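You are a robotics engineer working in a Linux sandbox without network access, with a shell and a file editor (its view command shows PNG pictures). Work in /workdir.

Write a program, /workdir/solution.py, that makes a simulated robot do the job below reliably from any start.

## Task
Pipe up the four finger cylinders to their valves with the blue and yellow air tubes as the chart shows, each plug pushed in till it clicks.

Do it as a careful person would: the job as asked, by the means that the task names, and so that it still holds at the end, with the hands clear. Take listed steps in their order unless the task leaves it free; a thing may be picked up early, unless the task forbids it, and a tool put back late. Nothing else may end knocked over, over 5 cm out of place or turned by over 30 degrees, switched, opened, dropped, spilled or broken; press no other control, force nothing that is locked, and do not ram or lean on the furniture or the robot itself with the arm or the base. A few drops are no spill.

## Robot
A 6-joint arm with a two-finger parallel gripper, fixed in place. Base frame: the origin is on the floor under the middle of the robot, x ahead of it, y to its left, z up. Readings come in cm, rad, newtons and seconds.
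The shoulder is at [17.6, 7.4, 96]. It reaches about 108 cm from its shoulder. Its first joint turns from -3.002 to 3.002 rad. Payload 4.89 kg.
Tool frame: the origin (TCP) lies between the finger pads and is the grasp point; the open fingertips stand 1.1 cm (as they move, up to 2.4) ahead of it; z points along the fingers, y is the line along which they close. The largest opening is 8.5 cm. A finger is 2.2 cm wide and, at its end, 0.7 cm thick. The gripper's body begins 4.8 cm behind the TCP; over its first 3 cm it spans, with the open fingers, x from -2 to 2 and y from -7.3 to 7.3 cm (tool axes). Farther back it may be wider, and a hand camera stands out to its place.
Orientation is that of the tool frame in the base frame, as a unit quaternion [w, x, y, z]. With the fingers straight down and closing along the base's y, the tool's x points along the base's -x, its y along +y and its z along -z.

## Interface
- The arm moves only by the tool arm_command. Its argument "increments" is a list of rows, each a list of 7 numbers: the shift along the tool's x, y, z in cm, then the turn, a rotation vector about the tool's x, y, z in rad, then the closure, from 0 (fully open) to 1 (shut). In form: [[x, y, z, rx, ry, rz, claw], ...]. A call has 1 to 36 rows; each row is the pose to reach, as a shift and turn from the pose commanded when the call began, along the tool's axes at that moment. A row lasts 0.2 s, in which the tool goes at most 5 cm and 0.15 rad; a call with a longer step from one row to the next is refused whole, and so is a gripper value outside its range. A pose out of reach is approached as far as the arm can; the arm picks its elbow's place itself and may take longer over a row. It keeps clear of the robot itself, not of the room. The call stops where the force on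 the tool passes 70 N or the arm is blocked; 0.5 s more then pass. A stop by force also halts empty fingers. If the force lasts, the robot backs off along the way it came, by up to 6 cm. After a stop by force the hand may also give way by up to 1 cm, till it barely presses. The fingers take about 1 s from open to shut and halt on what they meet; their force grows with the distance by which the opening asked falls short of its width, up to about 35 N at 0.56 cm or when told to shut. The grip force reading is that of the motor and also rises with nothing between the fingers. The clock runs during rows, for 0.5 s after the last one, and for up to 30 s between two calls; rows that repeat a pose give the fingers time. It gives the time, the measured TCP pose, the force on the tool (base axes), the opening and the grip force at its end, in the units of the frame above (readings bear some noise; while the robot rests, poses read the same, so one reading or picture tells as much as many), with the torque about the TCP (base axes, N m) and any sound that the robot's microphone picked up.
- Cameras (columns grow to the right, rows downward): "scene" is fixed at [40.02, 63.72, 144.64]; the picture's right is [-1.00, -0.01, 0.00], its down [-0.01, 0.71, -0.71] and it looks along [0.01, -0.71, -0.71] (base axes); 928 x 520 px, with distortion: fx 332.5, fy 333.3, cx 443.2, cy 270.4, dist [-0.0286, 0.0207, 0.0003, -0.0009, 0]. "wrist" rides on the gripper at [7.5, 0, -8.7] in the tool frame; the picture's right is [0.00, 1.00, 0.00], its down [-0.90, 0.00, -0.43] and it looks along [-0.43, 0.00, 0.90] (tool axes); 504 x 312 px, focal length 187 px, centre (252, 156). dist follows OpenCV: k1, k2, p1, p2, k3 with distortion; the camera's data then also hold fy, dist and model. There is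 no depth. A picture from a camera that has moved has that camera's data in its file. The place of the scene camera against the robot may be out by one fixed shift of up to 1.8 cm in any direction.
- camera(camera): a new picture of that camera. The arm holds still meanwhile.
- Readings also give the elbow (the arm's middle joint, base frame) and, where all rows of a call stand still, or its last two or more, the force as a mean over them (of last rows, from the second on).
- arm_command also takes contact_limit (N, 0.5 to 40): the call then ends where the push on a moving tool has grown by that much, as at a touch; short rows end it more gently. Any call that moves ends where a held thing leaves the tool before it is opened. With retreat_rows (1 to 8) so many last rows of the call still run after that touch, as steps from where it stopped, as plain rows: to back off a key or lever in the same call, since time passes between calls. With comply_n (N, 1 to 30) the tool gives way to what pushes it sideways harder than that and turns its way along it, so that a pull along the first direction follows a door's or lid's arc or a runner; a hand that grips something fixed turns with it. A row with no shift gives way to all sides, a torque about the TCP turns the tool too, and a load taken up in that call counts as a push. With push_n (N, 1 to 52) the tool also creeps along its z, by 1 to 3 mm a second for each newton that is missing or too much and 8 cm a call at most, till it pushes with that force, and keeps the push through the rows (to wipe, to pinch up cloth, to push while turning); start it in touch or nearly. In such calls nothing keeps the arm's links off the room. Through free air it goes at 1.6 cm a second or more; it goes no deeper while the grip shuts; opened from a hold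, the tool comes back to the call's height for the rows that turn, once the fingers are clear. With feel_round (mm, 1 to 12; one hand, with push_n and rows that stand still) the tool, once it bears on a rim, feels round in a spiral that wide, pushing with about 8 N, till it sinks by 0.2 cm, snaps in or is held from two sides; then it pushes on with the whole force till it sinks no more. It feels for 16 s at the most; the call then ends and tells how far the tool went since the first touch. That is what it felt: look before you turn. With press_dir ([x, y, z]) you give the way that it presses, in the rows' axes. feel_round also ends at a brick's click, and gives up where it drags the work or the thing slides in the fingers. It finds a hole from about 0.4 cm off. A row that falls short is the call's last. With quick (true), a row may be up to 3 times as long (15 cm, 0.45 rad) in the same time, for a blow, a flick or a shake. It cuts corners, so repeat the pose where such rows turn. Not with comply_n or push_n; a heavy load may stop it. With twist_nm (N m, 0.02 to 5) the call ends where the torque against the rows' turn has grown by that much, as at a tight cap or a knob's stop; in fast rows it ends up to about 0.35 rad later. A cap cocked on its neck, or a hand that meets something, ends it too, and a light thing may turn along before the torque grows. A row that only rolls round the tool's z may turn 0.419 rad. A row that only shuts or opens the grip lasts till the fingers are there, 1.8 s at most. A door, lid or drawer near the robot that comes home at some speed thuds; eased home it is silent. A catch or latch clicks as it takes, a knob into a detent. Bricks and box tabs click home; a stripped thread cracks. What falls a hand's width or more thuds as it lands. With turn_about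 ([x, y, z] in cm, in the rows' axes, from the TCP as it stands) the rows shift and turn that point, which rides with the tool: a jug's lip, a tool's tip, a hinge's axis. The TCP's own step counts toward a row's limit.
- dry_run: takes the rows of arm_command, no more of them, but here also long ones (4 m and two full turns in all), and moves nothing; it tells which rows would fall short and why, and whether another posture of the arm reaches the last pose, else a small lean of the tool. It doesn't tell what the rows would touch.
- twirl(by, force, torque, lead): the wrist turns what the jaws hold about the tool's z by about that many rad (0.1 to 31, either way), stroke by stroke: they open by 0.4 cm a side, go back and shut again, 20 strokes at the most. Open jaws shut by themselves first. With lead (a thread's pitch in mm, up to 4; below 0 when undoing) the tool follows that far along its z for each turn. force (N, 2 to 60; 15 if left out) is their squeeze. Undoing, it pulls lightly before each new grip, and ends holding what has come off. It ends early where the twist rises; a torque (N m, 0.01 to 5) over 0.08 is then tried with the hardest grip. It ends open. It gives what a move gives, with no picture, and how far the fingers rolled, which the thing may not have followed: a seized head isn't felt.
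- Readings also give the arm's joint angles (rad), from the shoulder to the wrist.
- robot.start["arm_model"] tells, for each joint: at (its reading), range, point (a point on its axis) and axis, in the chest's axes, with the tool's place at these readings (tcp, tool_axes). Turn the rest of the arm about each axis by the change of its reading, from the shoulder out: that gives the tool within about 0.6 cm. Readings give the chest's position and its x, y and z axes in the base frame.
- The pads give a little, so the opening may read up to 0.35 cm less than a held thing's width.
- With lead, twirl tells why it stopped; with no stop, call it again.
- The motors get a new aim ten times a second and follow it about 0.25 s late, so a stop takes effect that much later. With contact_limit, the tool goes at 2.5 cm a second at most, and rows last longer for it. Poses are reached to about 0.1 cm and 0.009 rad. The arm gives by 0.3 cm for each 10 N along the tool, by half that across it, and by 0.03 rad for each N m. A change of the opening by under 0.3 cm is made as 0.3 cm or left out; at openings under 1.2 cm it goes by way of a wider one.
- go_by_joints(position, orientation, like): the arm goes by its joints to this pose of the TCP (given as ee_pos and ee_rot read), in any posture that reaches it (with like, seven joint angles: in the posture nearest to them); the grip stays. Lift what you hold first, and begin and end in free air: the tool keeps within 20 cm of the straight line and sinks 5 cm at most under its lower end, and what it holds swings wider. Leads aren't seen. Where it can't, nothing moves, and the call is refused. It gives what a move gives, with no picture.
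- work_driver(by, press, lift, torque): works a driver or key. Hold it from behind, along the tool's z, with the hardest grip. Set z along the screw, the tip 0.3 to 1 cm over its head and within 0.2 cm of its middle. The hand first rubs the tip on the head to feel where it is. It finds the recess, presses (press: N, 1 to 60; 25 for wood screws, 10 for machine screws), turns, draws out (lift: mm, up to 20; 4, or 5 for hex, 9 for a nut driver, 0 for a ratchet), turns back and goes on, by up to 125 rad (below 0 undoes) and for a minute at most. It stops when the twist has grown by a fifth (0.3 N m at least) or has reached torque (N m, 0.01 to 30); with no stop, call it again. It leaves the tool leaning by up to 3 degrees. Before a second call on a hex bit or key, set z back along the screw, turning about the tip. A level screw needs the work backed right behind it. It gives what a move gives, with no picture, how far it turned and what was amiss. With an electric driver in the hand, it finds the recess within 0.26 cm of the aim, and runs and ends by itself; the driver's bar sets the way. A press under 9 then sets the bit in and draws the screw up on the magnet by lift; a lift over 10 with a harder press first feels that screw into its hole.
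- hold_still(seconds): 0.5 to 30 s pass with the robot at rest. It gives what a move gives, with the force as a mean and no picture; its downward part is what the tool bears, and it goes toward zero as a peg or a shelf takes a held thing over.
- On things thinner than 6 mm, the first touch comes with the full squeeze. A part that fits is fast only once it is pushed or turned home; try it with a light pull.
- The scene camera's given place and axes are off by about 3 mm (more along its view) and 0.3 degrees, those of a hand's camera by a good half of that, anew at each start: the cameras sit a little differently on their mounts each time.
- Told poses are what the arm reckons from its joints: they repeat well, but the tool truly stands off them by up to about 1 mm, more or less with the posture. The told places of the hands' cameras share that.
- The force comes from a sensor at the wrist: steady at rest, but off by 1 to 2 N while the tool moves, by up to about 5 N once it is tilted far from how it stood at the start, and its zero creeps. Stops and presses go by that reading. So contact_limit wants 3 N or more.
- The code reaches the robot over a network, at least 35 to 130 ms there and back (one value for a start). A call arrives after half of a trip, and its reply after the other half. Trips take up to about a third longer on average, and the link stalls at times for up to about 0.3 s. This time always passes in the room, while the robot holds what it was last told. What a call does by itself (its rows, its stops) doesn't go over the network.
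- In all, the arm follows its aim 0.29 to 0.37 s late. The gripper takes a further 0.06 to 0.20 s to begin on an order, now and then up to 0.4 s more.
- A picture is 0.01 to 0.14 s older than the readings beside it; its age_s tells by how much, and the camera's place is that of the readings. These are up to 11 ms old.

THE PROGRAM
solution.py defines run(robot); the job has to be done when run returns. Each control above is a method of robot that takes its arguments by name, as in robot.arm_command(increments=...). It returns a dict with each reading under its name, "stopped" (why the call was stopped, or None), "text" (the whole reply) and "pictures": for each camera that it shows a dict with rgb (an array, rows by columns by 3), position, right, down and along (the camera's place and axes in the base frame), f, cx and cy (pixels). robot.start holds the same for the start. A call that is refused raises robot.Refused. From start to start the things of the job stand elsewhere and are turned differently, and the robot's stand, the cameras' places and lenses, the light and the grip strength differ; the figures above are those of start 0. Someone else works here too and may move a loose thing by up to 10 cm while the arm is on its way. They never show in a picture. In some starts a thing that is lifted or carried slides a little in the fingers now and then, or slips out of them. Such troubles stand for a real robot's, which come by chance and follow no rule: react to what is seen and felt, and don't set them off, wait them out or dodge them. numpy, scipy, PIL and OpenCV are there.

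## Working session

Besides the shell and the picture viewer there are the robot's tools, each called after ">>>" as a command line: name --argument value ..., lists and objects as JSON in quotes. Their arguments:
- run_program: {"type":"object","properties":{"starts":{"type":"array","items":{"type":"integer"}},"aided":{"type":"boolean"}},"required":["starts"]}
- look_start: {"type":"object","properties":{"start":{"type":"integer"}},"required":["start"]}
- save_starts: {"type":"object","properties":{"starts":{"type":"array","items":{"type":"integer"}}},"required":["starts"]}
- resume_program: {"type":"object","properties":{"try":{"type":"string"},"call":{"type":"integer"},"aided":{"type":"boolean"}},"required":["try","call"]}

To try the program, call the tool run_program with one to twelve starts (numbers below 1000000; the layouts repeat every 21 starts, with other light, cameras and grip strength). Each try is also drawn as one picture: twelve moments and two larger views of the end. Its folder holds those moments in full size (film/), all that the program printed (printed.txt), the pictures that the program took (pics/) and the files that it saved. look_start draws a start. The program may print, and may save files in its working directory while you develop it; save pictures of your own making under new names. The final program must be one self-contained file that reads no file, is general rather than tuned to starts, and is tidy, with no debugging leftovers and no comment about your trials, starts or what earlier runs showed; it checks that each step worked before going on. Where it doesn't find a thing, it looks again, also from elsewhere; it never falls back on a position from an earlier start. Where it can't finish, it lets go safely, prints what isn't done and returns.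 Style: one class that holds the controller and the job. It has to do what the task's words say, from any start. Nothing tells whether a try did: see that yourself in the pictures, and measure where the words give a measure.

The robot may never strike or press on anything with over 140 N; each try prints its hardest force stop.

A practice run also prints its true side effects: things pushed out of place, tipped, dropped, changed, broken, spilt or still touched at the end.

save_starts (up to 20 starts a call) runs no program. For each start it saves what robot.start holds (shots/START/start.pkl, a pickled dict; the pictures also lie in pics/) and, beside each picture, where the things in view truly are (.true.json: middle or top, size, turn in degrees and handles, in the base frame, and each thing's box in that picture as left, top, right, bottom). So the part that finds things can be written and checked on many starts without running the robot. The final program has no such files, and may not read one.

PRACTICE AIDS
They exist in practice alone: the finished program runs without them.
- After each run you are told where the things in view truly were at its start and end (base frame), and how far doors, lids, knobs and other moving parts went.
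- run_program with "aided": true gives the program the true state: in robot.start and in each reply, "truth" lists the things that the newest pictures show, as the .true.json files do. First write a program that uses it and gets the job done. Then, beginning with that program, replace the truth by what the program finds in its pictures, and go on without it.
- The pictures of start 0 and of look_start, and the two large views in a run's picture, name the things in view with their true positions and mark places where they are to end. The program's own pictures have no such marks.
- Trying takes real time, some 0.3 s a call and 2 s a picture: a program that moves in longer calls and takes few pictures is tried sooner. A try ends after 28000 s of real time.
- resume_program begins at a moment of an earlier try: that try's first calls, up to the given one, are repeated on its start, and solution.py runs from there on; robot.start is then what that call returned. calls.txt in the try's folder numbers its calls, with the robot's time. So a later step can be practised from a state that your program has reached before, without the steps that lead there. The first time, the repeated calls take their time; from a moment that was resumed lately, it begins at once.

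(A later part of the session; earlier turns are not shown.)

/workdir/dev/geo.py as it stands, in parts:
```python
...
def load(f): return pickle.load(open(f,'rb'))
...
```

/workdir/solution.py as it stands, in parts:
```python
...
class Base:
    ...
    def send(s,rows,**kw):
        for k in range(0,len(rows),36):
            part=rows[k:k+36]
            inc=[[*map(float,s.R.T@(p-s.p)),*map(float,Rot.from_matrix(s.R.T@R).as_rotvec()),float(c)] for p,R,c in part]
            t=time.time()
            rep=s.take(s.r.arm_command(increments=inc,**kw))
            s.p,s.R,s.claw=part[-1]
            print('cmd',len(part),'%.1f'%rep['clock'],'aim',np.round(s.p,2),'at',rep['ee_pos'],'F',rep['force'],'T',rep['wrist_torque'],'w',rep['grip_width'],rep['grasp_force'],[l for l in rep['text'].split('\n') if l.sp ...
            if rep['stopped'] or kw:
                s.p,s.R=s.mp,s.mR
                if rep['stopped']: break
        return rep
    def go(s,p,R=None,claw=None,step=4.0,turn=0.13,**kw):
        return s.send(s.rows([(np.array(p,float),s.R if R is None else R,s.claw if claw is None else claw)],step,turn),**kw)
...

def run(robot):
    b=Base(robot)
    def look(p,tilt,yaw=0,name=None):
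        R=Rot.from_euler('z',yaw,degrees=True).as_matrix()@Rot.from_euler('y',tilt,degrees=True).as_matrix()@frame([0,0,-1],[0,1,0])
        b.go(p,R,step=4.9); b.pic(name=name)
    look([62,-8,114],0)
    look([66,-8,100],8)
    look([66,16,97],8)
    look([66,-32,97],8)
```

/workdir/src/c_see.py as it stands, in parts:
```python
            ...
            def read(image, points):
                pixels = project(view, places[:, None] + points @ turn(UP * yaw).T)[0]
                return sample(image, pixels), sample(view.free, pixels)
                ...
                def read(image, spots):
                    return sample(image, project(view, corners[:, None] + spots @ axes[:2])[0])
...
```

View /workdir/tmp/b.png

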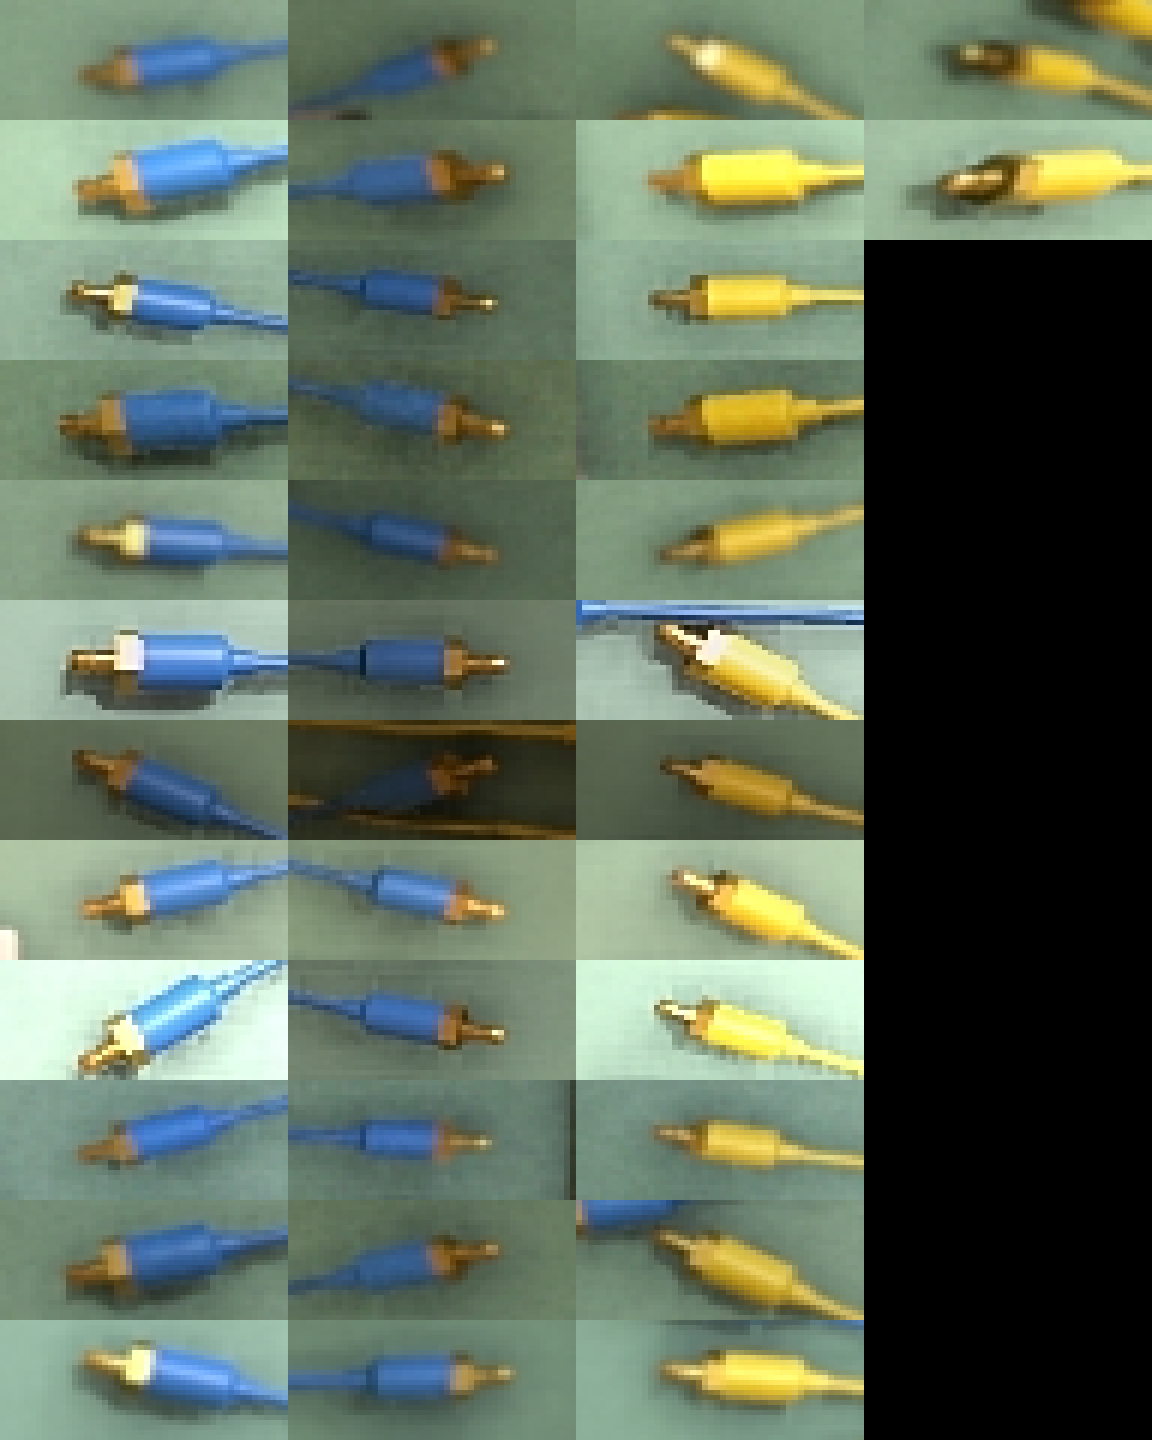

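```bash
cd /workdir && ls runs/004_start11/pics | head -8; cat runs/004_start11/pics/$(ls runs/004_start11/pics | grep json | sed -n 3p); du -sh runs/004_start11/pics runs/004_start11/film; df -h . | tail -1; python3 -c "
import pickle,cv2,numpy as np,glob
d=pickle.load(open('runs/004_start11/v_01_wrist.pkl','rb'));print({k:v for k,v in d.items() if k not in('rgb','truth')}); print(d['truth'][:3])
for f in sorted(glob.glob('runs/004_start11/pics/*wrist.png'))[:3]: print(f,np.abs(cv2.imread(f)[:,:,::-1].astype(int)-d['rgb']).mean())"
```

```text
000_scene.json
000_scene.png
000_wrist.json
000_wrist.png
007_wrist.json
007_wrist.png
010_wrist.json
010_wrist.png
{"position": [43.68, 26.38, 93.79], "right": [-0.9987, 0.0507, -0.0009], "down": [0.0465, 0.9092, -0.4138], "along": [-0.0201, -0.4133, -0.9103], "f": 186.7, "cx": 252.0, "cy": 156.0, "age_s": 0.045}6.0M	runs/004_start11/pics
3.1M	runs/004_start11/film
/dev/vda        252G  1.6G   80G   2% /
{'position': array([43.68, 26.38, 93.79]), 'right': array([-9.987e-01,  5.070e-02, -9.000e-04]), 'down': array([ 0.0465,  0.9092, -0.4138]), 'along': array([-0.0201, -0.4133, -0.9103]), 'f': 186.7, 'cx': 252.0, 'cy': 156.0, 'age_s': 0.045, 'ee_pos': [43.61, 24.49, 82.45], 'ee_rot': [-0.305, -0.625, 0.657, -0.291]}
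[{'name': 'blue air tube', 'centre': [46.2, 33.6, 74.3], 'corners': [[43.7, 25.4, 74.7], [47.9, 25.2, 74.7], [47.6, 40.5, 74.2], [45.1, 40.4, 74.2]], 'top_z': 74.7}, {'name': 'blue tube plug', 'centre': [43.5, 22.8, 74.7], 'size': [1.4, 1.4, 3.9], 'yaw': -3.0, 'tilt': 90, 'foot_top_z': [74.0, 75.4]}, {'name': 'blue tube plug', 'centre': [47.7, 22.6, 74.7], 'size': [1.4, 1.4, 3.9], 'yaw': -3.0, 'tilt': 90, 'foot_top_z': [74.0, 75.4]}]
runs/004_start11/pics/000_wrist.png 62.16798941798942
runs/004_start11/pics/007_wrist.png 0.0
runs/004_start11/pics/010_wrist.png 22.525791530999864
```

```bash
cd /workdir && cat > tmp/t3.py <<'E'
import pickle
exec(open('src/a_head.py').read())
np.set_printoptions(precision=3,suppress=True,linewidth=170)
for s in range(0,24,3):
    st=pickle.load(open(f'shots/{s}/start.pkl','rb'))
    q=st['ee_rot'];R=Rotation.from_quat([q[1],q[2],q[3],q[0]]).as_matrix()
    w=st['pictures']['wrist']
    print((w['position']-np.array(st['ee_pos']))@R, w['along']@R, w['right']@R, w['f'],w['cx'],w['cy'],w['rgb'].shape, [k for k in w if k not in('rgb','position','right','down','along','f','cx','cy')])
E
python3 tmp/t3.py
```

```text
[ 7.54 -0.03 -8.66] [-0.43  -0.001  0.903] [0.001 1.    0.002] 186.7 252.0 156.0 (312, 504, 3) ['age_s']
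[ 7.5  -0.02 -8.71] [-0.43   0.001  0.903] [ 0.001  1.    -0.   ] 186.7 252.0 156.0 (312, 504, 3) ['age_s']
[ 7.56   0.025 -8.7  ] [-0.431 -0.     0.902] [0. 1. 0.] 186.7 252.0 156.0 (312, 504, 3) ['age_s']
[ 7.54  0.03 -8.72] [-0.429 -0.002  0.903] [0.001 1.    0.003] 186.7 252.0 156.0 (312, 504, 3) ['age_s']
[ 7.53  0.   -8.7 ] [-0.43  -0.     0.903] [-0.002  1.    -0.001] 186.7 252.0 156.0 (312, 504, 3) ['age_s']
[ 7.525  0.    -8.69 ] [-0.431  0.001  0.902] [0.001 1.    0.   ] 186.7 252.0 156.0 (312, 504, 3) ['age_s']
[ 7.49   0.035 -8.73 ] [-0.429 -0.001  0.903] [0.    1.    0.001] 186.7 252.0 156.0 (312, 504, 3) ['age_s']
[ 7.54 -0.04 -8.71] [-0.43  -0.     0.903] [0.001 1.    0.001] 186.7 252.0 156.0 (312, 504, 3) ['age_s']
```

```bash
cd /workdir && sed -n '/^def pickpose/,/^def run/p' runs/004_start11/solution.py | head -30; python3 - <<'E'
s=open('/workdir/runs/004_start11/solution.py').read()
s=s[:s.index('def run(robot)')]
s=s.replace("            print('cmd'","            if s.v: print('cmd'").replace("s.n=0","s.n=0; s.v=False").replace(""",[k for k in rep if k not in s.r.start])""",")")
s+='''
def run(robot):
    import os; print(os.getcwd(), os.listdir('.'))
    b=Base(robot)
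    al=50
    c=np.array([43.5,22.8,74.7]); sd=np.array([np.sin(np.radians(-3)),-np.cos(np.radians(-3)),0])
    p,R=pickpose(c,sd,al)
    tip=R.T@(c+1.95*sd-p)
    b.go(p+UP*16,R,claw=0.62);b.go(p+UP*3,R)
    b.go(p,R,step=0.5)
    b.go(p,R,claw=1)
    port=np.array([50.3,9.6,81.5])
    q,Q=inspose(port,[-0.3,1,0],al,tip)
    b.go(p+UP*12,R,step=1.5);
    b.go(q+UP*3,Q,step=1.5)
    def home(o,Q=Q,q=q):
        for k in range(2):
            b.p,b.R=b.mp,b.mR
            b.go(q+o+UP*0.3,Q,step=1)
    for o in [(0.4,0,0),(0,0.5,0),(0,-0.7,0),(0,0.9,0)]:
        o=np.array(o); home(o); b.v=True
        print('--',o,np.round(q,2))
        b.send([(b.p,b.R,1)]*3,push_n=10,feel_round=10,press_dir=[float(v) for v in Q.T@-UP])
        b.send([(b.p,b.R,1)]*2)
        b.go(b.p+UP*2.5,step=0.5)
        b.v=False
        print([t['centre']+[t['tilt']] for t in robot.camera(camera='wrist')['truth'] if t['name']=='blue tube plug' and t['centre'][2]>80])
    T=Rot.from_rotvec(Q[:,1]*np.radians(14)).as_matrix()
    Q2=T@Q; q2=port-Q2@tip
    home(np.zeros(3),Q2,q2); b.v=True
    print('-- tilt',np.round(q2,2))
    b.send([(b.p,b.R,1)]*3,push_n=30,feel_round=6,press_dir=[float(v) for v in Q2.T@-UP])
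    print([t['centre']+[t['tilt']] for t in robot.camera(camera='wrist')['truth'] if t['name']=='blue tube plug' and t['centre'][2]>80])
    for k in range(9):
        b.go(b.p+UP*0.3,step=0.5)
    print([t['centre']+[t['tilt']] for t in robot.camera(camera='wrist')['truth'] if t['name']=='blue tube plug' and t['centre'][2]>80])
'''
open('/workdir/solution.py','w').write(s)
E
```

```text
def pickpose(c,sd,al,clear=0.12):
    a=np.radians(al)
    z=sd*np.sin(a)-UP*np.cos(a); x=sd*np.cos(a)+UP*np.sin(a)
    R=np.column_stack([x,np.cross(z,x),z])
    d=0.7-clear
    corner=c-sd*0.75-UP*d+sd*d*(np.tan(a)-1/np.tan(a))/2
    return corner-2.4*z+1.1*x,R
def inspose(port,lean,al,tip):
    a=np.radians(al); lean=unit(lean)
    z=-UP*np.sin(a)-lean*np.cos(a); x=-UP*np.cos(a)+lean*np.sin(a)
    R=np.column_stack([x,np.cross(z,x),z])
    return port-R@tip,R
def tell(rep):
    print([(t['name'][:1],t['centre'],t.get('yaw'),t.get('tilt')) for t in rep.get('truth',[]) if 'plug' in t['name']])
def run(robot):
```

>>> run_program --starts '[11]' --aided true

```text
start 11: the program ran to its end; ended at 108 s after 44 calls; force stops 0; side effects: fa blue0 tube a is still touched; picture: runs/006_start11/film.png
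truly, at the start (base frame, cm): blue air tube middle [46.2, 33.6, 74.3]; blue tube plug middle [43.5, 22.8, 74.7], turned -3.0 degrees; blue tube plug middle [47.7, 22.6, 74.7], turned -3.0 degrees; blue air tube middle [64.8, 32.7, 74.3]; blue tube plug middle [62.0, 22.0, 74.7], turned -4.0 degrees; blue tube plug middle [66.2, 21.7, 74.7], turned -4.0 degrees; blue air tube middle [54.3, -33.0, 74.3]; blue tube plug middle [53.4, -22.0, 74.7], turned -6.0 degrees; blue tube plug middle [57.5, -22.4, 74.7], turned -6.0 degrees; blue air tube middle [73.6, -33.6, 74.3]; blue tube plug middle [69.3, -23.4, 74.7], turned 12.0 degrees; blue tube plug middle [73.4, -22.5, 74.7], turned 12.0 degrees; yellow air tube middle [53.2, 35.0, 74.3]; yellow tube plug middle [52.3, 24.0, 74.7], turned 6.0 degrees; yellow tube plug middle [56.5, 24.4, 74.7], turned 6.0 degrees; yellow air tube middle [79.7, 35.0, 74.3]
truly, at the end (base frame, cm): blue air tube middle [56.3, 8.4, 81.1]; blue tube plug middle [50.7, 8.4, 85.3], turned 106.0 degrees; blue tube plug middle [49.3, 19.4, 74.9], turned -147.0 degrees; blue air tube middle [64.8, 32.7, 74.3]; blue tube plug middle [62.0, 22.0, 74.7], turned -4.0 degrees; blue tube plug middle [66.2, 21.7, 74.7], turned -4.0 degrees; blue air tube middle [54.3, -33.0, 74.3]; blue tube plug middle [53.4, -22.0, 74.7], turned -6.0 degrees; blue tube plug middle [57.5, -22.4, 74.7], turned -6.0 degrees; blue air tube middle [73.6, -33.6, 74.3]; blue tube plug middle [69.3, -23.4, 74.7], turned 12.0 degrees; blue tube plug middle [73.4, -22.5, 74.7], turned 12.0 degrees; yellow tube plug middle [52.3, 24.0, 74.7], turned 6.0 degrees; yellow tube plug middle [56.5, 24.4, 74.7], turned 6.0 degrees; yellow air tube middle [79.7, 35.0, 74.3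]; yellow tube plug middle [75.5, 24.8, 74.7], turned -11.0 degrees
rst touch: [0.2, 0.25, -0.5]', 'stopped in row 3: it sank and bears again, or is held from two sides; the commanded pose is now the measured one']
cmd 2 64.6 aim [50.04 10.91 84.53] at [50.03, 10.91, 84.54] F [0.4, -1.5, 2.8] T [0.39, 0.11, 0.0] w 1.4 29.9 ['mean force: [0.47, -1.48, 2.95]']
cmd 5 66.3 aim [50.04 10.91 87.03] at [50.01, 10.9, 86.95] F [0.4, -1.6, 2.1] T [0.37, 0.07, 0.03] w 1.4 29.9 []
[[50.4, 9.2, 85.4, 12]]
-- [0.  0.9 0. ] [49.78 11.33 85.23]
cmd 3 79.5 aim [49.78 12.23 85.53] at [50.11, 12.84, 82.6] F [0.2, -0.7, 3.4] T [0.43, 0.12, 0.03] w 1.4 30.3 ['mean force: [0.57, -0.05, 8.42]', 'the tool went since the first touch: [0.27, 0.63, -1.29]', 'stopped in row 3: it sank and bears again, or is held from two sides; the commanded pose is now the measured one']
cmd 2 80.7 aim [50.11 12.84 82.6 ] at [50.12, 12.83, 82.62] F [0.3, -1.7, 2.4] T [0.42, 0.12, 0.03] w 1.4 29.5 ['mean force: [0.27, -1.18, 2.61]']
cmd 5 82.4 aim [50.11 12.84 85.1 ] at [50.09, 12.82, 85.08] F [0.8, -1.4, 2.1] T [0.34, 0.12, -0.01] w 1.4 29.6 []
[[50.6, 11.2, 83.5, 12]]
-- tilt [50.06 10.41 85.56]
cmd 3 99.0 aim [50.06 10.41 85.86] at [50.29, 9.69, 84.0] F [1.2, -2.3, 3.8] T [0.33, 0.06, 0.04] w 1.4 29.7 ['mean force: [0.33, -2.29, 16.1]', 'the tool went since the first touch: [0.18, -0.73, -1.17]', 'stopped in row 3: it sank and bears again, or is held from two sides; the commanded pose is now the measured one']
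[[50.7, 8.3, 82.6, 47]]
cmd 1 100.0 aim [50.29  9.69 84.3 ] at [50.28, 9.71, 84.33] F [0.2, -1.6, 1.5] T [0.29, 0.06, 0.02] w 1.4 29.6 []
cmd 1 101.0 aim [50.29  9.69 84.6 ] at [50.27, 9.7, 84.63] F [0.8, -1.9, 1.7] T [0.35, 0.12, -0.01] w 1.4 29.6 []
cmd 1 102.0 aim [50.29  9.69 84.9 ] at [50.28, 9.7, 84.93] F [1.1, -1.7, 1.5] T [0.32, 0.15, -0.04] w 1.4 29.7 []
cmd 1 103.0 aim [50.29  9.69 85.2 ] at [50.29, 9.71, 85.23] F [0.5, -1.8, 1.4] T [0.33, 0.08, 0.01] w 1.4 29.5 []
cmd 1 104.0 aim [50.29  9.69 85.5 ] at [50.26, 9.71, 85.54] F [0.8, -1.5, 1.4] T [0.27, 0.13, -0.02] w 1.4 29.8 []
cmd 1 105.0 aim [50.29  9.69 85.8 ] at [50.27, 9.71, 85.84] F [0.2, -1.8, 1.5] T [0.33, 0.04, 0.04] w 1.4 30.3 []
cmd 1 106.0 aim [50.29  9.69 86.1 ] at [50.29, 9.71, 86.13] F [0.8, -1.8, 1.8] T [0.35, 0.1, 0.0] w 1.4 30.4 []
cmd 1 107.0 aim [50.29  9.69 86.4 ] at [50.27, 9.71, 86.42] F [0.7, -1.5, 2.0] T [0.32, 0.12, -0.02] w 1.4 29.8 []
cmd 1 107.9 aim [50.29  9.69 86.7 ] at [50.28, 9.72, 86.74] F [0.5, -1.7, 1.8] T [0.34, 0.09, 0.02] w 1.4 29.9 []
[[50.7, 8.4, 85.3, 47]]
```

```bash
cd /workdir && head -22 runs/006_start11/printed.txt | cut -c1-330
```

```text
/workdir/runs/006_start11 ['.link', 'solution.py', 'printed.txt', 'pics']
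-- [0.4 0.  0. ] [49.78 11.33 85.23]
cmd 3 25.9 aim [50.18 11.33 85.53] at [49.85, 11.47, 84.32] F [0.9, -2.1, 3.4] T [0.36, 0.07, 0.04] w 1.4 29.4 ['mean force: [0.1, -1.8, 9.15]', 'the tool went since the first touch: [-0.37, 0.16, -0.77]', 'stopped in row 3: it sank and bears again, or is held from two sides; the commanded pose is now the measured one']
cmd 2 27.0 aim [49.85 11.47 84.32] at [49.85, 11.46, 84.32] F [1.3, -2.0, 2.5] T [0.44, 0.13, 0.0] w 1.4 29.9 ['mean force: [1.06, -1.76, 2.65]']
cmd 5 28.8 aim [49.85 11.47 86.82] at [49.86, 11.45, 86.79] F [1.2, -2.1, 2.2] T [0.43, 0.17, -0.04] w 1.4 29.7 []
[[50.3, 9.6, 85.1, 2]]
-- [0.  0.5 0. ] [49.78 11.33 85.23]
cmd 3 41.3 aim [49.78 11.83 85.53] at [49.63, 12.41, 83.82] F [1.3, -1.5, 3.3] T [0.39, 0.09, 0.04] w 1.4 29.5 ['mean force: [0.21, -2.05, 9.3]', 'the tool went since the first touch: [-0.2, 0.48, -1.24]', 'stopped in row 3: it sank and bears again, or is held from two sides; the commanded pose is now the measured one']
cmd 2 42.5 aim [49.63 12.41 83.82] at [49.63, 12.41, 83.82] F [0.9, -1.9, 2.7] T [0.44, 0.11, 0.03] w 1.4 29.6 ['mean force: [0.79, -1.87, 2.71]']
cmd 5 44.3 aim [49.63 12.41 86.32] at [49.59, 12.4, 86.32] F [0.7, -1.6, 2.1] T [0.37, 0.11, 0.01] w 1.4 30.6 []
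[[50.1, 10.7, 84.7, 2]]
-- [ 0.  -0.7  0. ] [49.78 11.33 85.23]
cmd 3 63.4 aim [49.78 10.63 85.53] at [50.04, 10.91, 84.53] F [0.1, -1.1, 3.8] T [0.4, 0.11, 0.0] w 1.4 29.7 ['mean force: [0.68, -2.15, 10.13]', 'the tool went since the first touch: [0.2, 0.25, -0.5]', 'stopped in row 3: it sank and bears again, or is held from two sides; the commanded pose is now the measured one']
cmd 2 64.6 aim [50.04 10.91 84.53] at [50.03, 10.91, 84.54] F [0.4, -1.5, 2.8] T [0.39, 0.11, 0.0] w 1.4 29.9 ['mean force: [0.47, -1.48, 2.95]']
cmd 5 66.3 aim [50.04 10.91 87.03] at [50.01, 10.9, 86.95] F [0.4, -1.6, 2.1] T [0.37, 0.07, 0.03] w 1.4 29.9 []
[[50.4, 9.2, 85.4, 12]]
-- [0.  0.9 0. ] [49.78 11.33 85.23]
cmd 3 79.5 aim [49.78 12.23 85.53] at [50.11, 12.84, 82.6] F [0.2, -0.7, 3.4] T [0.43, 0.12, 0.03] w 1.4 30.3 ['mean force: [0.57, -0.05, 8.42]', 'the tool went since the first touch: [0.27, 0.63, -1.29]', 'stopped in row 3: it sank and bears again, or is held from two sides; the commanded pose is now the measured one']
cmd 2 80.7 aim [50.11 12.84 82.6 ] at [50.12, 12.83, 82.62] F [0.3, -1.7, 2.4] T [0.42, 0.12, 0.03] w 1.4 29.5 ['mean force: [0.27, -1.18, 2.61]']
cmd 5 82.4 aim [50.11 12.84 85.1 ] at [50.09, 12.82, 85.08] F [0.8, -1.4, 2.1] T [0.34, 0.12, -0.01] w 1.4 29.6 []
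[[50.6, 11.2, 83.5, 12]]
-- tilt [50.06 10.41 85.56]
```

```bash
cd /workdir && python3 - <<'E'
s=open('/workdir/solution.py').read()
s=s[:s.index('def run(robot)')]
s+='''
def run(robot):
    import os; var=int(os.getcwd().split('start')[-1])//21
    log=open('log.txt','w')
    b=Base(robot)
    al=50
    c=np.array([43.5,22.8,74.7]); sd=np.array([np.sin(np.radians(-3)),-np.cos(np.radians(-3)),0])
    p,R=pickpose(c,sd,al)
    tip=R.T@(c+1.95*sd-p)
    b.go(p+UP*16,R,claw=0.62);b.go(p+UP*3,R)
    b.go(p,R,step=0.5)
    b.go(p,R,claw=1)
    port=np.array([50.3,9.6,81.5])
    q,Q=inspose(port,[0,1,0],al,tip)
    b.go(p+UP*12,R,step=1.5);
    b.go(q+UP*3,Q,step=1.5)
    def home(o,Q=Q,q=q):
        for k in range(2):
            b.p,b.R=b.mp,b.mR
            b.go(q+o+UP*0.3,Q,step=1)
        b.p,b.R=b.mp,b.mR
        return np.array(b.last['force'])
    def rep(tag,q,f0):
        t=[t['centre']+[t['tilt']] for t in robot.camera(camera='wrist')['truth'] if t['name']=='blue tube plug' and t['centre'][2]>80]
        print(tag,np.round(b.mp-q,2),'F',np.round(b.last['force']-f0,1),np.round(b.last.get('mean force',f0)-f0,1),t,b.last.get('heard'),b.last['clock'],file=log,flush=True)
    down=lambda Q:[float(v) for v in Q.T@-UP]
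    for o in [(0,0,0),(0.25,0,0),(-0.25,0,0),(0,0.25,0),(0,-0.25,0),(0.4,0,0),(0,0.4,0),(0,-0.4,0),(0,0.6,0),(0,-0.6,0)]:
        o=np.array(o); f0=home(o)
        if var==0: b.go(b.p-UP*1.3,step=0.15,contact_limit=6)
        if var==1: b.send([(b.p,b.R,1)]*12,push_n=8,comply_n=2,press_dir=down(Q))
        if var==2: b.send([(b.p,b.R,1)]*3,push_n=8,feel_round=2,press_dir=down(Q))
        if var==3: b.go(b.p-UP*1.1,step=0.1,comply_n=3,contact_limit=8)
        rep(str(o),q,f0)
        b.go(b.p+UP*2,step=0.7)
    T=Rot.from_rotvec(Q[:,1]*np.radians([7,-7,12,-12][var])).as_matrix()
    Q2=T@Q; q2=port-Q2@tip
    f0=home(np.zeros(3),Q2,q2)
    for k in range(9):
        r=b.go(b.p-UP*0.3,step=0.15); rep('push',q2,f0)
        if r.get('heard') or r['force'][2]>35: break
    for k in range(9):
        b.go(b.p+UP*0.35,step=0.5); rep('pull',q2,f0)
'''
open('/workdir/solution.py','w').write(s)
E
```

```text
(no output)
```

>>> run_program --starts '[11,32,53,74]' --aided true

```text
start 11: the program ran to its end; ended at 95 s after 92 calls; force stops 0; side effects: fa blue0 tube a is still touched; picture: runs/007_start11/film.png
truly, at the start (base frame, cm): blue air tube middle [46.2, 33.6, 74.3]; blue tube plug middle [43.5, 22.8, 74.7], turned -3.0 degrees; blue tube plug middle [47.7, 22.6, 74.7], turned -3.0 degrees; blue air tube middle [64.8, 32.7, 74.3]; blue tube plug middle [62.0, 22.0, 74.7], turned -4.0 degrees; blue tube plug middle [66.2, 21.7, 74.7], turned -4.0 degrees; blue air tube middle [54.3, -33.0, 74.3]; blue tube plug middle [53.4, -22.0, 74.7], turned -6.0 degrees; blue tube plug middle [57.5, -22.4, 74.7], turned -6.0 degrees; blue air tube middle [73.6, -33.6, 74.3]; blue tube plug middle [69.3, -23.4, 74.7], turned 12.0 degrees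; blue tube plug middle [73.4, -22.5, 74.7], turned 12.0 degrees; yellow air tube middle [53.2, 35.0, 74.3]; yellow tube plug middle [52.3, 24.0, 74.7], turned 6.0 degrees; yellow tube plug middle [56.5, 24.4, 74.7], turned 6.0 degrees; yellow air tube middle [79.7, 35.0, 74.3]
truly, at the end (base frame, cm): blue air tube middle [55.7, 9.2, 82.0]; blue tube plug middle [50.2, 9.3, 84.5], turned 90.0 degrees; blue tube plug middle [49.2, 19.1, 75.0], turned -148.0 degrees; blue air tube middle [64.8, 32.7, 74.3]; blue tube plug middle [62.0, 22.0, 74.7], turned -4.0 degrees; blue tube plug middle [66.2, 21.7, 74.7], turned -4.0 degrees; blue air tube middle [54.3, -33.0, 74.3]; blue tube plug middle [53.4, -22.0, 74.7], turned -6.0 degrees; blue tube plug middle [57.5, -22.4, 74.7], turned -6.0 degrees; blue air tube middle [73.6, -33.6, 74.3]; blue tube plug middle [69.3, -23.4, 74.7], turned 12.0 degrees; blue tube plug middle [73.4, -22.5, 74.7], turned 12.0 degrees; yellow tube plug middle [52.3, 24.0, 74.7], turned 6.0 degrees; yellow tube plug middle [56.5, 24.4, 74.7], turned 6.0 degrees; yellow air tube middle [79.7, 35.0, 74.3]; yellow tube plug middle [75.5, 24.8, 74.7], turned -11.0 degrees

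start 32: the program ran to its end; ended at 107 s after 94 calls; force stops 0; side effects: fa blue0 tube a is still touched; picture: runs/007_start32/film.png
truly, at the start (base frame, cm): blue air tube middle [46.2, 33.6, 74.3]; blue tube plug middle [43.5, 22.9, 74.7], turned -3.0 degrees; blue tube plug middle [47.7, 22.6, 74.7], turned -3.0 degrees; blue air tube middle [64.8, 32.7, 74.3]; blue tube plug middle [62.0, 22.0, 74.7], turned -4.0 degrees; blue tube plug middle [66.2, 21.7, 74.7], turned -4.0 degrees; blue air tube middle [54.3, -33.0, 74.3]; blue tube plug middle [53.4, -21.9, 74.7], turned -6.0 degrees; blue tube plug middle [57.5, -22.4, 74.7], turned -6.0 degrees; blue air tube middle [73.6, -33.6, 74.3]; blue tube plug middle [69.3, -23.4, 74.7], turned 12.0 degrees; blue tube plug middle [73.4, -22.5, 74.7], turned 12.0 degrees; yellow air tube middle [53.2, 35.0, 74.3]; yellow tube plug middle [52.3, 24.0, 74.7], turned 6.0 degrees; yellow tube plug middle [56.4, 24.4, 74.7], turned 6.0 degrees; yellow air tube middle [79.7, 35.0, 74.3]
truly, at the end (base frame, cm): blue air tube middle [55.8, 9.8, 82.6]; blue tube plug middle [50.3, 9.7, 85.1], turned 89.0 degrees; blue tube plug middle [49.1, 19.0, 75.0], turned -149.0 degrees; blue air tube middle [64.8, 32.7, 74.3]; blue tube plug middle [62.0, 22.0, 74.7], turned -4.0 degrees; blue tube plug middle [66.2, 21.7, 74.7], turned -4.0 degrees; blue air tube middle [54.3, -33.0, 74.3]; blue tube plug middle [53.4, -21.9, 74.7], turned -6.0 degrees; blue tube plug middle [57.5, -22.4, 74.7], turned -6.0 degrees; yellow air tube middle [53.2, 35.0, 74.3]; yellow tube plug middle [52.3, 24.0, 74.7], turned 6.0 degrees; yellow tube plug middle [56.4, 24.4, 74.7], turned 6.0 degrees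; yellow air tube middle [79.7, 35.0, 74.3]; yellow tube plug middle [75.5, 24.8, 74.7], turned -11.0 degrees; yellow tube plug middle [79.6, 24.0, 74.7], turned -11.0 degrees; yellow air tube middle [46.2, -38.6, 74.3]

start 53: the program ran to its end; ended at 177 s after 94 calls; force stops 0; side effects: fa blue0 tube a is still touched; picture: runs/007_start53/film.png
truly, at the start (base frame, cm): blue air tube middle [46.2, 33.6, 74.3]; blue tube plug middle [43.5, 22.8, 74.7], turned -3.0 degrees; blue tube plug middle [47.7, 22.6, 74.7], turned -3.0 degrees; blue air tube middle [64.8, 32.7, 74.3]; blue tube plug middle [62.0, 22.0, 74.7], turned -4.0 degrees; blue tube plug middle [66.2, 21.7, 74.7], turned -4.0 degrees; blue air tube middle [54.3, -33.0, 74.3]; blue tube plug middle [53.4, -22.0, 74.7], turned -6.0 degrees; blue tube plug middle [57.5, -22.4, 74.7], turned -6.0 degrees; blue air tube middle [73.6, -33.6, 74.3]; blue tube plug middle [69.3, -23.4, 74.7], turned 12.0 degrees; blue tube plug middle [73.4, -22.5, 74.7], turned 12.0 degrees; yellow air tube middle [53.2, 35.0, 74.3]; yellow tube plug middle [52.3, 24.0, 74.7], turned 6.0 degrees; yellow tube plug middle [56.5, 24.4, 74.7], turned 6.0 degrees; yellow air tube middle [79.7, 35.0, 74.3]
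truly, at the end (base frame, cm): blue air tube middle [55.7, 9.0, 81.9]; blue tube plug middle [50.2, 9.2, 84.7], turned 90.0 degrees; blue tube plug middle [49.2, 19.1, 75.0], turned -148.0 degrees; blue tube plug middle [66.2, 21.7, 74.7], turned -4.0 degrees; blue air tube middle [54.3, -33.0, 74.3]; blue tube plug middle [53.4, -22.0, 74.7], turned -6.0 degrees; blue tube plug middle [57.5, -22.4, 74.7], turned -6.0 degrees; blue air tube middle [73.6, -33.6, 74.3]; blue tube plug middle [69.3, -23.4, 74.7], turned 12.0 degrees; blue tube plug middle [73.4, -22.5, 74.7], turned 12.0 degrees; yellow air tube middle [53.2, 35.0, 74.3]; yellow tube plug middle [52.3, 24.0, 74.7], turned 6.0 degrees; yellow tube plug middle [56.5, 24.4, 74.7], turned 6.0 degrees; yellow air tube middle [79.7, 35.0, 74.3]; yellow tube plug middle [75.5, 24.8, 74.7], turned -11.0 degrees; yellow tube plug middle [79.6, 23.9, 74.7], turned -11.0 degrees

start 74: the program ran to its end; ended at 99 s after 90 calls; force stops 0; side effects: fa blue0 tube a is still touched; picture: runs/007_start74/film.png
truly, at the start (base frame, cm): blue air tube middle [46.2, 33.6, 74.3]; blue tube plug middle [43.5, 22.8, 74.7], turned -3.0 degrees; blue tube plug middle [47.7, 22.6, 74.7], turned -3.0 degrees; blue air tube middle [64.8, 32.7, 74.3]; blue tube plug middle [62.0, 22.0, 74.7], turned -4.0 degrees; blue tube plug middle [66.2, 21.7, 74.7], turned -4.0 degrees; blue air tube middle [54.3, -33.0, 74.3]; blue tube plug middle [53.4, -22.0, 74.7], turned -6.0 degrees; blue tube plug middle [57.5, -22.4, 74.7], turned -6.0 degrees; blue air tube middle [73.6, -33.6, 74.3]; blue tube plug middle [69.3, -23.4, 74.7], turned 12.0 degrees; blue tube plug middle [73.4, -22.5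, 74.7], turned 12.0 degrees; yellow air tube middle [53.2, 35.0, 74.3]; yellow tube plug middle [52.3, 24.0, 74.7], turned 6.0 degrees; yellow tube plug middle [56.5, 24.4, 74.7], turned 6.0 degrees; yellow air tube middle [79.7, 35.0, 74.3]
truly, at the end (base frame, cm): blue air tube middle [55.8, 10.5, 82.8]; blue tube plug middle [50.3, 10.1, 85.0], turned 90.0 degrees; blue tube plug middle [49.1, 19.0, 75.0], turned -149.0 degrees; blue air tube middle [64.8, 32.7, 74.3]; blue tube plug middle [62.0, 22.0, 74.7], turned -4.0 degrees; blue tube plug middle [66.2, 21.7, 74.7], turned -4.0 degrees; blue air tube middle [54.3, -33.0, 74.3]; blue tube plug middle [53.4, -22.0, 74.7], turned -6.0 degrees; blue tube plug middle [57.5, -22.4, 74.7], turned -6.0 degrees; yellow air tube middle [53.2, 35.0, 74.3]; yellow tube plug middle [52.3, 24.0, 74.7], turned 6.0 degrees; yellow tube plug middle [56.5, 24.4, 74.7], turned 6.0 degrees; yellow air tube middle [79.7, 35.0, 74.3]; yellow air tube middle [46.2, -38.6, 74.3]; yellow tube plug middle [43.9, -27.8, 74.7], turned 1.0 degrees; yellow tube plug middle [48.1, -27.7, 74.7], turned 1.0 degrees
```

```bash
cd /workdir && for s in 11 32 53 74; do echo == $s; cat runs/007_start$s/log.txt | tr -s ' '; done
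```

```text
== 11
[0 0 0] [ 0.04 0.01 -0.64] F [ 1.2 0.1 -3.7] [0. 0. 0.] [[50.3, 9.6, 82.9, 0]] None 21.5
[0.25 0. 0. ] [ 0.21 -0.03 -0.2 ] F [-0.2 -0.2 1.1] [0. 0. 0.] [[50.5, 9.5, 83.3, 0]] None 27.1
[-0.25 0. 0. ] [-0.23 0.02 -0.12] F [0.8 0. 1.1] [0. 0. 0.] [[50.0, 9.6, 83.4, 0]] None 32.6
[0. 0.25 0. ] [ 0.01 0.16 -0.25] F [ 0.6 -1.1 0.6] [0. 0. 0.] [[50.3, 9.7, 83.3, 0]] None 38.2
[ 0. -0.25 0. ] [ 0.05 -0.22 -0.15] F [-0.2 -0.4 1. ] [0. 0. 0.] [[50.3, 9.4, 83.4, 0]] None 43.7
[0.4 0. 0. ] [ 0.46 0.01 -0.15] F [ 0.2 -0.4 0.4] [0. 0. 0.] [[50.7, 9.6, 83.4, 0]] None 49.3
[0. 0.4 0. ] [-0.03 0.45 -0.16] F [ 0.1 -0.3 0.9] [0. 0. 0.] [[50.2, 10.0, 83.4, 0]] None 54.9
[ 0. -0.4 0. ] [ 0.02 -0.47 -0.17] F [ 0.1 -0.5 0.9] [0. 0. 0.] [[50.3, 9.1, 83.4, 0]] None 60.4
[0. 0.6 0. ] [ 0. 0.61 -0.14] F [ 0. -0.1 1.1] [0. 0. 0.] [[50.3, 10.2, 83.4, 0]] None 65.9
[ 0. -0.6 0. ] [ 0. -0.64 -0.14] F [ 0.8 -0.5 0.4] [0. 0. 0.] [[50.2, 9.0, 83.3, 0]] None 71.3
push [-0.01 -0.07 0.02] F [-0.2 -0.2 -0.1] [0. 0. 0.] [[50.2, 9.3, 83.5, 7]] None 76.2
push [ 0.03 -0.03 -0.24] F [0.7 0.3 0.8] [0. 0. 0.] [[50.3, 9.3, 83.2, 8]] None 77.5
push [ 0.01 -0.01 -0.38] F [2.6 0.6 4.5] [0. 0. 0.] [[50.3, 9.3, 83.1, 7]] None 78.7
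push [ 0.02 0.02 -0.49] F [1.5 0.2 8.9] [0. 0. 0.] [[50.3, 9.4, 83.0, 7]] None 80.0
push [ 0.03 0.04 -0.66] F [ 0.3 2. 13.3] [0. 0. 0.] [[50.3, 9.4, 82.8, 7]] None 81.2
push [ 0.03 0.05 -0.68] F [-1.5 1.7 20.8] [0. 0. 0.] [[50.3, 9.4, 82.8, 7]] None 82.5
push [ 0.04 0.06 -0.77] F [-3. 1.5 26.2] [0. 0. 0.] [[50.3, 9.4, 82.7, 7]] None 83.8
push [ 0.07 0.09 -0.86] F [-4.5 1.5 33.4] [0. 0. 0.] [[50.3, 9.4, 82.7, 7]] None 85.0
pull [ 0.07 0.08 -0.86] F [-2.5 1.3 24.2] [0. 0. 0.] [[50.3, 9.4, 82.7, 7]] None 86.1
pull [ 0.07 0.06 -0.86] F [ 0.2 2.1 13.2] [0. 0. 0.] [[50.3, 9.4, 82.7, 7]] None 87.2
pull [ 0.07 0.05 -0.85] F [1.9 2.9 5.2] [0. 0. 0.] [[50.3, 9.4, 82.7, 7]] None 88.2
pull [ 0.05 0.04 -0.83] F [ 4.6 3.8 -5.8] [0. 0. 0.] [[50.3, 9.4, 82.7, 7]] None 89.3
pull [ 0.04 0.04 -0.79] F [ 6.1 4.5 -13.9] [0. 0. 0.] [[50.3, 9.4, 82.7, 7]] None 90.4
pull [-0.06 -0.08 0.01] F [ 0.3 -0.6 -0.1] [0. 0. 0.] [[50.2, 9.3, 83.5, 7]] None 91.5
pull [-0.05 -0.08 0.33] F [-0.2 -0.6 -0.1] [0. 0. 0.] [[50.2, 9.3, 83.8, 7]] None 92.5
pull [-0.06 -0.07 0.72] F [-0.1 0.2 -0.2] [0. 0. 0.] [[50.2, 9.3, 84.2, 7]] None 93.6
pull [-0.04 -0.07 1.02] F [-0.2 -0.5 0. ] [0. 0. 0.] [[50.2, 9.3, 84.5, 7]] None 94.7
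== 32
[0 0 0] [ 0.02 0.04 -0.81] F [-1.1 1.5 8.9] [-1.2 0.4 5.2] [[50.3, 9.6, 82.7, 1]] None 22.0
[0.25 0. 0. ] [ 0.32 0.03 -0.16] F [-1.1 -1. 9.3] [-1.3 -0.8 7.6] [[50.6, 9.6, 83.4, 1]] None 28.6
[-0.25 0. 0. ] [-0.22 0.09 -0.19] F [-0.3 2.5 9.3] [-0.8 1.2 7.6] [[50.0, 9.7, 83.3, 1]] None 35.3
[0. 0.25 0. ] [-0.01 0.31 -0.21] F [0.1 2.4 5.7] [-1.4 0.3 7.3] [[50.3, 9.9, 83.4, 1]] None 42.1
[ 0. -0.25 0. ] [-0.09 -0.2 -0.17] F [-1.6 0.9 8.5] [-1.5 0.4 7.4] [[50.2, 9.4, 83.3, 0]] None 48.8
[0.4 0. 0. ] [ 0.47 0.08 -0.18] F [-0.4 1.2 6.1] [-1.3 0.1 7.5] [[50.7, 9.7, 83.4, 1]] None 55.6
[0. 0.4 0. ] [ 0.06 0.41 -0.2 ] F [-0.6 2.3 9.7] [-1. 0.1 7.8] [[50.4, 10.0, 83.4, 0]] None 62.4
[ 0. -0.4 0. ] [-0.06 -0.37 -0.19] F [-0.6 1.2 8.7] [-1. 0.4 7.3] [[50.2, 9.2, 83.3, 0]] None 69.1
[0. 0.6 0. ] [ 0.06 0.62 -0.19] F [-1.2 3. 8.4] [-1.2 1.6 7. ] [[50.3, 10.2, 83.4, 0]] None 75.9
[ 0. -0.6 0. ] [ 0.02 -0.61 -0.17] F [-0.7 1. 8.8] [-0.9 0.3 7.4] [[50.3, 9.0, 83.3, 1]] None 82.6
push [0.02 0.02 0.01] F [ 0.1 0.1 -0.1] [0. 0. 0.] [[50.3, 9.9, 83.5, 6]] None 87.4
push [ 0.01 -0.02 -0.28] F [-0.5 -1.5 2.3] [0. 0. 0.] [[50.3, 9.8, 83.2, 7]] None 88.7
push [ 0.01 -0.02 -0.45] F [-1. -0.9 5.9] [0. 0. 0.] [[50.3, 9.8, 83.0, 7]] None 89.9
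push [ 0.02 -0.06 -0.68] F [-1.7 -1.3 9.2] [0. 0. 0.] [[50.3, 9.8, 82.8, 7]] None 91.2
push [ 0.02 -0.04 -0.71] F [-3.3 -1.9 19.7] [0. 0. 0.] [[50.3, 9.8, 82.8, 7]] None 92.5
push [ 0.04 -0.01 -0.75] F [-4.3 -3.1 25.8] [0. 0. 0.] [[50.3, 9.8, 82.8, 8]] None 93.8
push [ 0.04 0.05 -1.25] F [-3.1 -1.5 18.5] [0. 0. 0.] [[50.3, 9.7, 82.7, 5]] None 95.1
push [ 0.04 0.03 -1.57] F [-3.3 -2.4 18.5] [0. 0. 0.] [[50.3, 9.7, 82.6, 4]] None 96.3
push [ 0.04 0.02 -1.86] F [-3.6 -1. 19.6] [0. 0. 0.] [[50.3, 9.7, 82.6, 3]] None 97.6
pull [ 0.04 0.01 -1.86] F [-2.4 -1.9 10.8] [0. 0. 0.] [[50.3, 9.7, 82.6, 3]] None 98.7
pull [ 0.04 -0.01 -1.83] F [ 0.1 -0.7 -2. ] [0. 0. 0.] [[50.3, 9.7, 82.6, 2]] None 99.8
pull [ 0.03 0.01 -1.51] F [ 0.1 0.7 -3.3] [0. 0. 0.] [[50.3, 9.7, 82.9, 2]] None 100.8
pull [ 0.02 0.01 -1.1 ] F [ 0.6 0.1 -0.8] [0. 0. 0.] [[50.3, 9.7, 83.3, 2]] None 101.9
pull [ 0.02 0.01 -0.74] F [ 0. 0.2 -0.3] [0. 0. 0.] [[50.3, 9.7, 83.7, 2]] None 103.0
pull [ 0.02 0.01 -0.38] F [-0.3 0.1 -0.5] [0. 0. 0.] [[50.3, 9.7, 84.0, 2]] None 104.1
pull [ 0.04 0.01 -0.02] F [ 0.1 0.2 -0.7] [0. 0. 0.] [[50.3, 9.7, 84.4, 2]] None 105.2
pull [ 0.03 -0.01 0.27] F [ 0.2 0.2 -0.6] [0. 0. 0.] [[50.3, 9.7, 84.7, 2]] None 106.2
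pull [ 0.02 -0.01 0.68] F [ 0.2 0.6 -0.7] [0. 0. 0.] [[50.3, 9.7, 85.1, 2]] None 107.3
== 53
[0 0 0] [ 0.05 0.04 -0.93] F [-2.3 5.8 8.6] [ 0.5 -0.4 7.2] [[50.3, 9.6, 82.6, 1]] None 37.2
[0.25 0. 0. ] [ 0.03 0.07 -0.84] F [0.8 0.2 0.9] [-0.7 0.3 6.4] [[50.3, 9.6, 82.7, 1]] None 47.1
[-0.25 0. 0. ] [-0.01 0.06 -0.89] F [ 0.4 -0.4 1.2] [-0.8 -0.3 6.2] [[50.3, 9.6, 82.7, 0]] None 56.5
[0. 0.25 0. ] [-0.06 0.01 -0.83] F [0.4 0. 1.1] [-1.3 -0.2 6.5] [[50.3, 9.6, 82.7, 0]] None 65.6
[ 0. -0.25 0. ] [ 0.02 0.07 -0.84] F [0.9 0.1 1. ] [-0.3 -0.4 6.5] [[50.3, 9.6, 82.7, 1]] None 76.2
[0.4 0. 0. ] [ 0.04 0.1 -0.89] F [0.5 0.3 1.1] [-0.9 0.3 6.2] [[50.3, 9.6, 82.7, 2]] None 86.1
[0. 0.4 0. ] [ 0.07 0.41 -0.23] F [-2. 2.5 8.2] [-0.5 -0. 7.7] [[50.3, 10.0, 83.4, 1]] None 107.5
[ 0. -0.4 0. ] [ 0.01 0. -0.93] F [-0.2 -0.1 1.3] [-0.6 -0.3 6.6] [[50.3, 9.6, 82.7, 0]] None 118.6
[0. 0.6 0. ] [-0.03 0.54 -0.24] F [3. 1.9 5.6] [-0.4 0.2 7.6] [[50.3, 10.2, 83.4, 4]] None 140.0
[ 0. -0.6 0. ] [ 0.06 -0.14 -0.88] F [ 0.4 -0.2 2.1] [-0.8 -0.1 7.1] [[50.3, 9.5, 82.8, 3]] None 150.6
push [-0.04 -0.06 -0.02] F [0.4 0.4 0.4] [0. 0. 0.] [[50.3, 9.1, 83.6, 16]] None 155.7
push [ 0. -0.05 -0.28] F [0.6 0.2 0.8] [0. 0. 0.] [[50.3, 9.1, 83.3, 16]] None 157.0
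push [ 0.05 -0.09 -0.45] F [ 1.6 -1.7 3.2] [0. 0. 0.] [[50.3, 9.1, 83.1, 15]] None 158.4
push [ 0.03 -0.06 -0.55] F [ 0.5 -2.6 9.5] [0. 0. 0.] [[50.3, 9.1, 83.0, 15]] None 159.8
push [ 0.05 -0.02 -0.62] F [-0.3 -3.4 15. ] [0. 0. 0.] [[50.3, 9.1, 83.0, 15]] None 161.2
push [ 0.04 -0.01 -0.68] F [ 0.4 -2.4 20.1] [0. 0. 0.] [[50.3, 9.2, 82.9, 15]] None 162.5
push [ 0.04 0.01 -0.73] F [-3.2 -1.7 29.5] [0. 0. 0.] [[50.3, 9.2, 82.9, 15]] None 163.9
push [ 0.04 0.03 -0.82] F [-2.6 -3.5 33.3] [0. 0. 0.] [[50.3, 9.2, 82.8, 14]] None 165.2
push [ 0.04 0.04 -1.16] F [-5. -1.1 31.9] [0. 0. 0.] [[50.3, 9.2, 82.8, 13]] None 166.6
pull [ 0.03 0.04 -1.17] F [-3.2 -1. 24.2] [0. 0. 0.] [[50.3, 9.2, 82.8, 13]] None 167.8
pull [ 0.03 0.02 -1.17] F [-0.8 -0.1 13.1] [0. 0. 0.] [[50.3, 9.2, 82.8, 13]] None 168.9
pull [ 0.03 0.01 -1.17] F [0.9 0.8 5. ] [0. 0. 0.] [[50.3, 9.2, 82.8, 14]] None 170.1
pull [ 0. 0.01 -1.14] F [ 5.1 0.2 -5.7] [0. 0. 0.] [[50.3, 9.2, 82.8, 13]] None 171.3
pull [ 0. -0.01 -1.11] F [ 5.8 2.4 -13.1] [0. 0. 0.] [[50.3, 9.2, 82.8, 13]] None 172.5
pull [-0.08 0.04 -0.19] F [ 0.1 0. -0.4] [0. 0. 0.] [[50.2, 9.2, 83.7, 13]] None 173.7
pull [-0.06 -0.01 0.06] F [ 0.2 0.4 -0.5] [0. 0. 0.] [[50.2, 9.2, 84.0, 13]] None 174.9
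pull [-0.07 0.01 0.4 ] F [ 0.2 0.2 -0.3] [0. 0. 0.] [[50.2, 9.2, 84.4, 13]] None 176.0
pull [-0.04 -0.01 0.78] F [ 0.1 -0.1 -0.2] [0. 0. 0.] [[50.2, 9.2, 84.7, 13]] None 177.2
== 74
[0 0 0] [ 0.01 -0.01 -0.64] F [ 1. -2.7 4.6] [0. 0. 0.] [[50.3, 9.6, 82.8, 1]] None 22.2
[0.25 0. 0. ] [ 0.27 0.04 -0.08] F [ 0.1 -0.8 1.4] [0. 0. 0.] [[50.5, 9.7, 83.4, 1]] None 28.1
[-0.25 0. 0. ] [-0.26 0.04 -0.05] F [-0.4 0.1 0.8] [0. 0. 0.] [[50.1, 9.7, 83.4, 0]] None 34.2
[0. 0.25 0. ] [ 0.04 0.26 -0.06] F [-0.4 0.3 1.5] [0. 0. 0.] [[50.4, 9.9, 83.4, 1]] None 40.0
[ 0. -0.25 0. ] [-0.02 -0.23 -0.08] F [-0.3 -0.4 1. ] [0. 0. 0.] [[50.3, 9.4, 83.3, 1]] None 45.9
[0.4 0. 0. ] [ 0.43 0.01 -0.09] F [ 0.2 -0.5 1.7] [0. 0. 0.] [[50.7, 9.6, 83.4, 1]] None 51.7
[0. 0.4 0. ] [ 0. 0.45 -0.08] F [-0.4 -0.1 1.3] [0. 0. 0.] [[50.3, 10.1, 83.4, 1]] None 57.7
[ 0. -0.4 0. ] [ 0.01 -0.36 -0.06] F [ 0.5 -0.5 0.6] [0. 0. 0.] [[50.3, 9.3, 83.3, 1]] None 63.9
[0. 0.6 0. ] [ 0.01 0.64 -0.08] F [0.2 0.4 0.9] [0. 0. 0.] [[50.3, 10.3, 83.4, 1]] None 69.7
[ 0. -0.6 0. ] [-0.02 -0.53 -0.1 ] F [ 0.4 -0.1 1.5] [0. 0. 0.] [[50.3, 9.1, 83.4, 0]] None 75.8
push [ 0. -0. 0.01] F [0.5 0.2 0. ] [0. 0. 0.] [[50.3, 10.0, 83.4, 12]] None 81.0
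push [ 0. -0.03 -0.23] F [-0.3 -1.3 1.7] [0. 0. 0.] [[50.3, 10.0, 83.1, 13]] None 82.3
push [ 0.02 -0. -0.25] F [-3.2 -2.8 11.4] [0. 0. 0.] [[50.3, 10.0, 83.1, 13]] None 83.7
push [ 0.04 -0.03 -0.42] F [-4.6 -4.1 17.1] [0. 0. 0.] [[50.3, 10.0, 83.0, 14]] None 85.0
push [ 0.03 0.04 -0.51] F [-4. -2.7 23.4] [0. 0. 0.] [[50.3, 10.0, 82.9, 15]] None 86.3
push [ 0.04 0.1 -0.59] F [-5.7 -2. 31.4] [0. 0. 0.] [[50.3, 10.1, 82.9, 17]] None 87.7
push [ 0.04 0.2 -0.76] F [-6.5 -1.9 33.7] [0. 0. 0.] [[50.3, 10.1, 82.8, 20]] None 89.0
pull [ 0.03 0.19 -0.76] F [-4.2 0.6 24. ] [0. 0. 0.] [[50.3, 10.1, 82.8, 20]] None 90.1
pull [ 0.04 0.16 -0.73] F [-2.5 1.9 14.9] [0. 0. 0.] [[50.3, 10.1, 82.8, 19]] None 91.2
pull [ 0.04 0.13 -0.68] F [-0.4 2.5 2. ] [0. 0. 0.] [[50.3, 10.1, 82.9, 18]] None 92.3
pull [ 0.03 0.11 -0.34] F [ 0. 0.2 -0.5] [0. 0. 0.] [[50.3, 10.1, 83.2, 17]] None 93.5
pull [ 0.01 0.08 -0. ] F [ 0.6 0.1 -0.6] [0. 0. 0.] [[50.3, 10.1, 83.5, 17]] None 94.6
pull [0.02 0.08 0.3 ] F [ 0.1 0. -0.9] [0. 0. 0.] [[50.3, 10.1, 83.8, 17]] None 95.7
pull [0. 0.1 0.71] F [ 0.3 0.3 -0.7] [0. 0. 0.] [[50.3, 10.1, 84.3, 17]] None 96.8
pull [0.01 0.1 1.06] F [-0.4 0. -0.7] [0. 0. 0.] [[50.3, 10.1, 84.6, 17]] None 97.9
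pull [0.02 0.08 1.42] F [ 0.1 -0.1 -0.8] [0. 0. 0.] [[50.3, 10.1, 85.0, 17]] None 99.1
```

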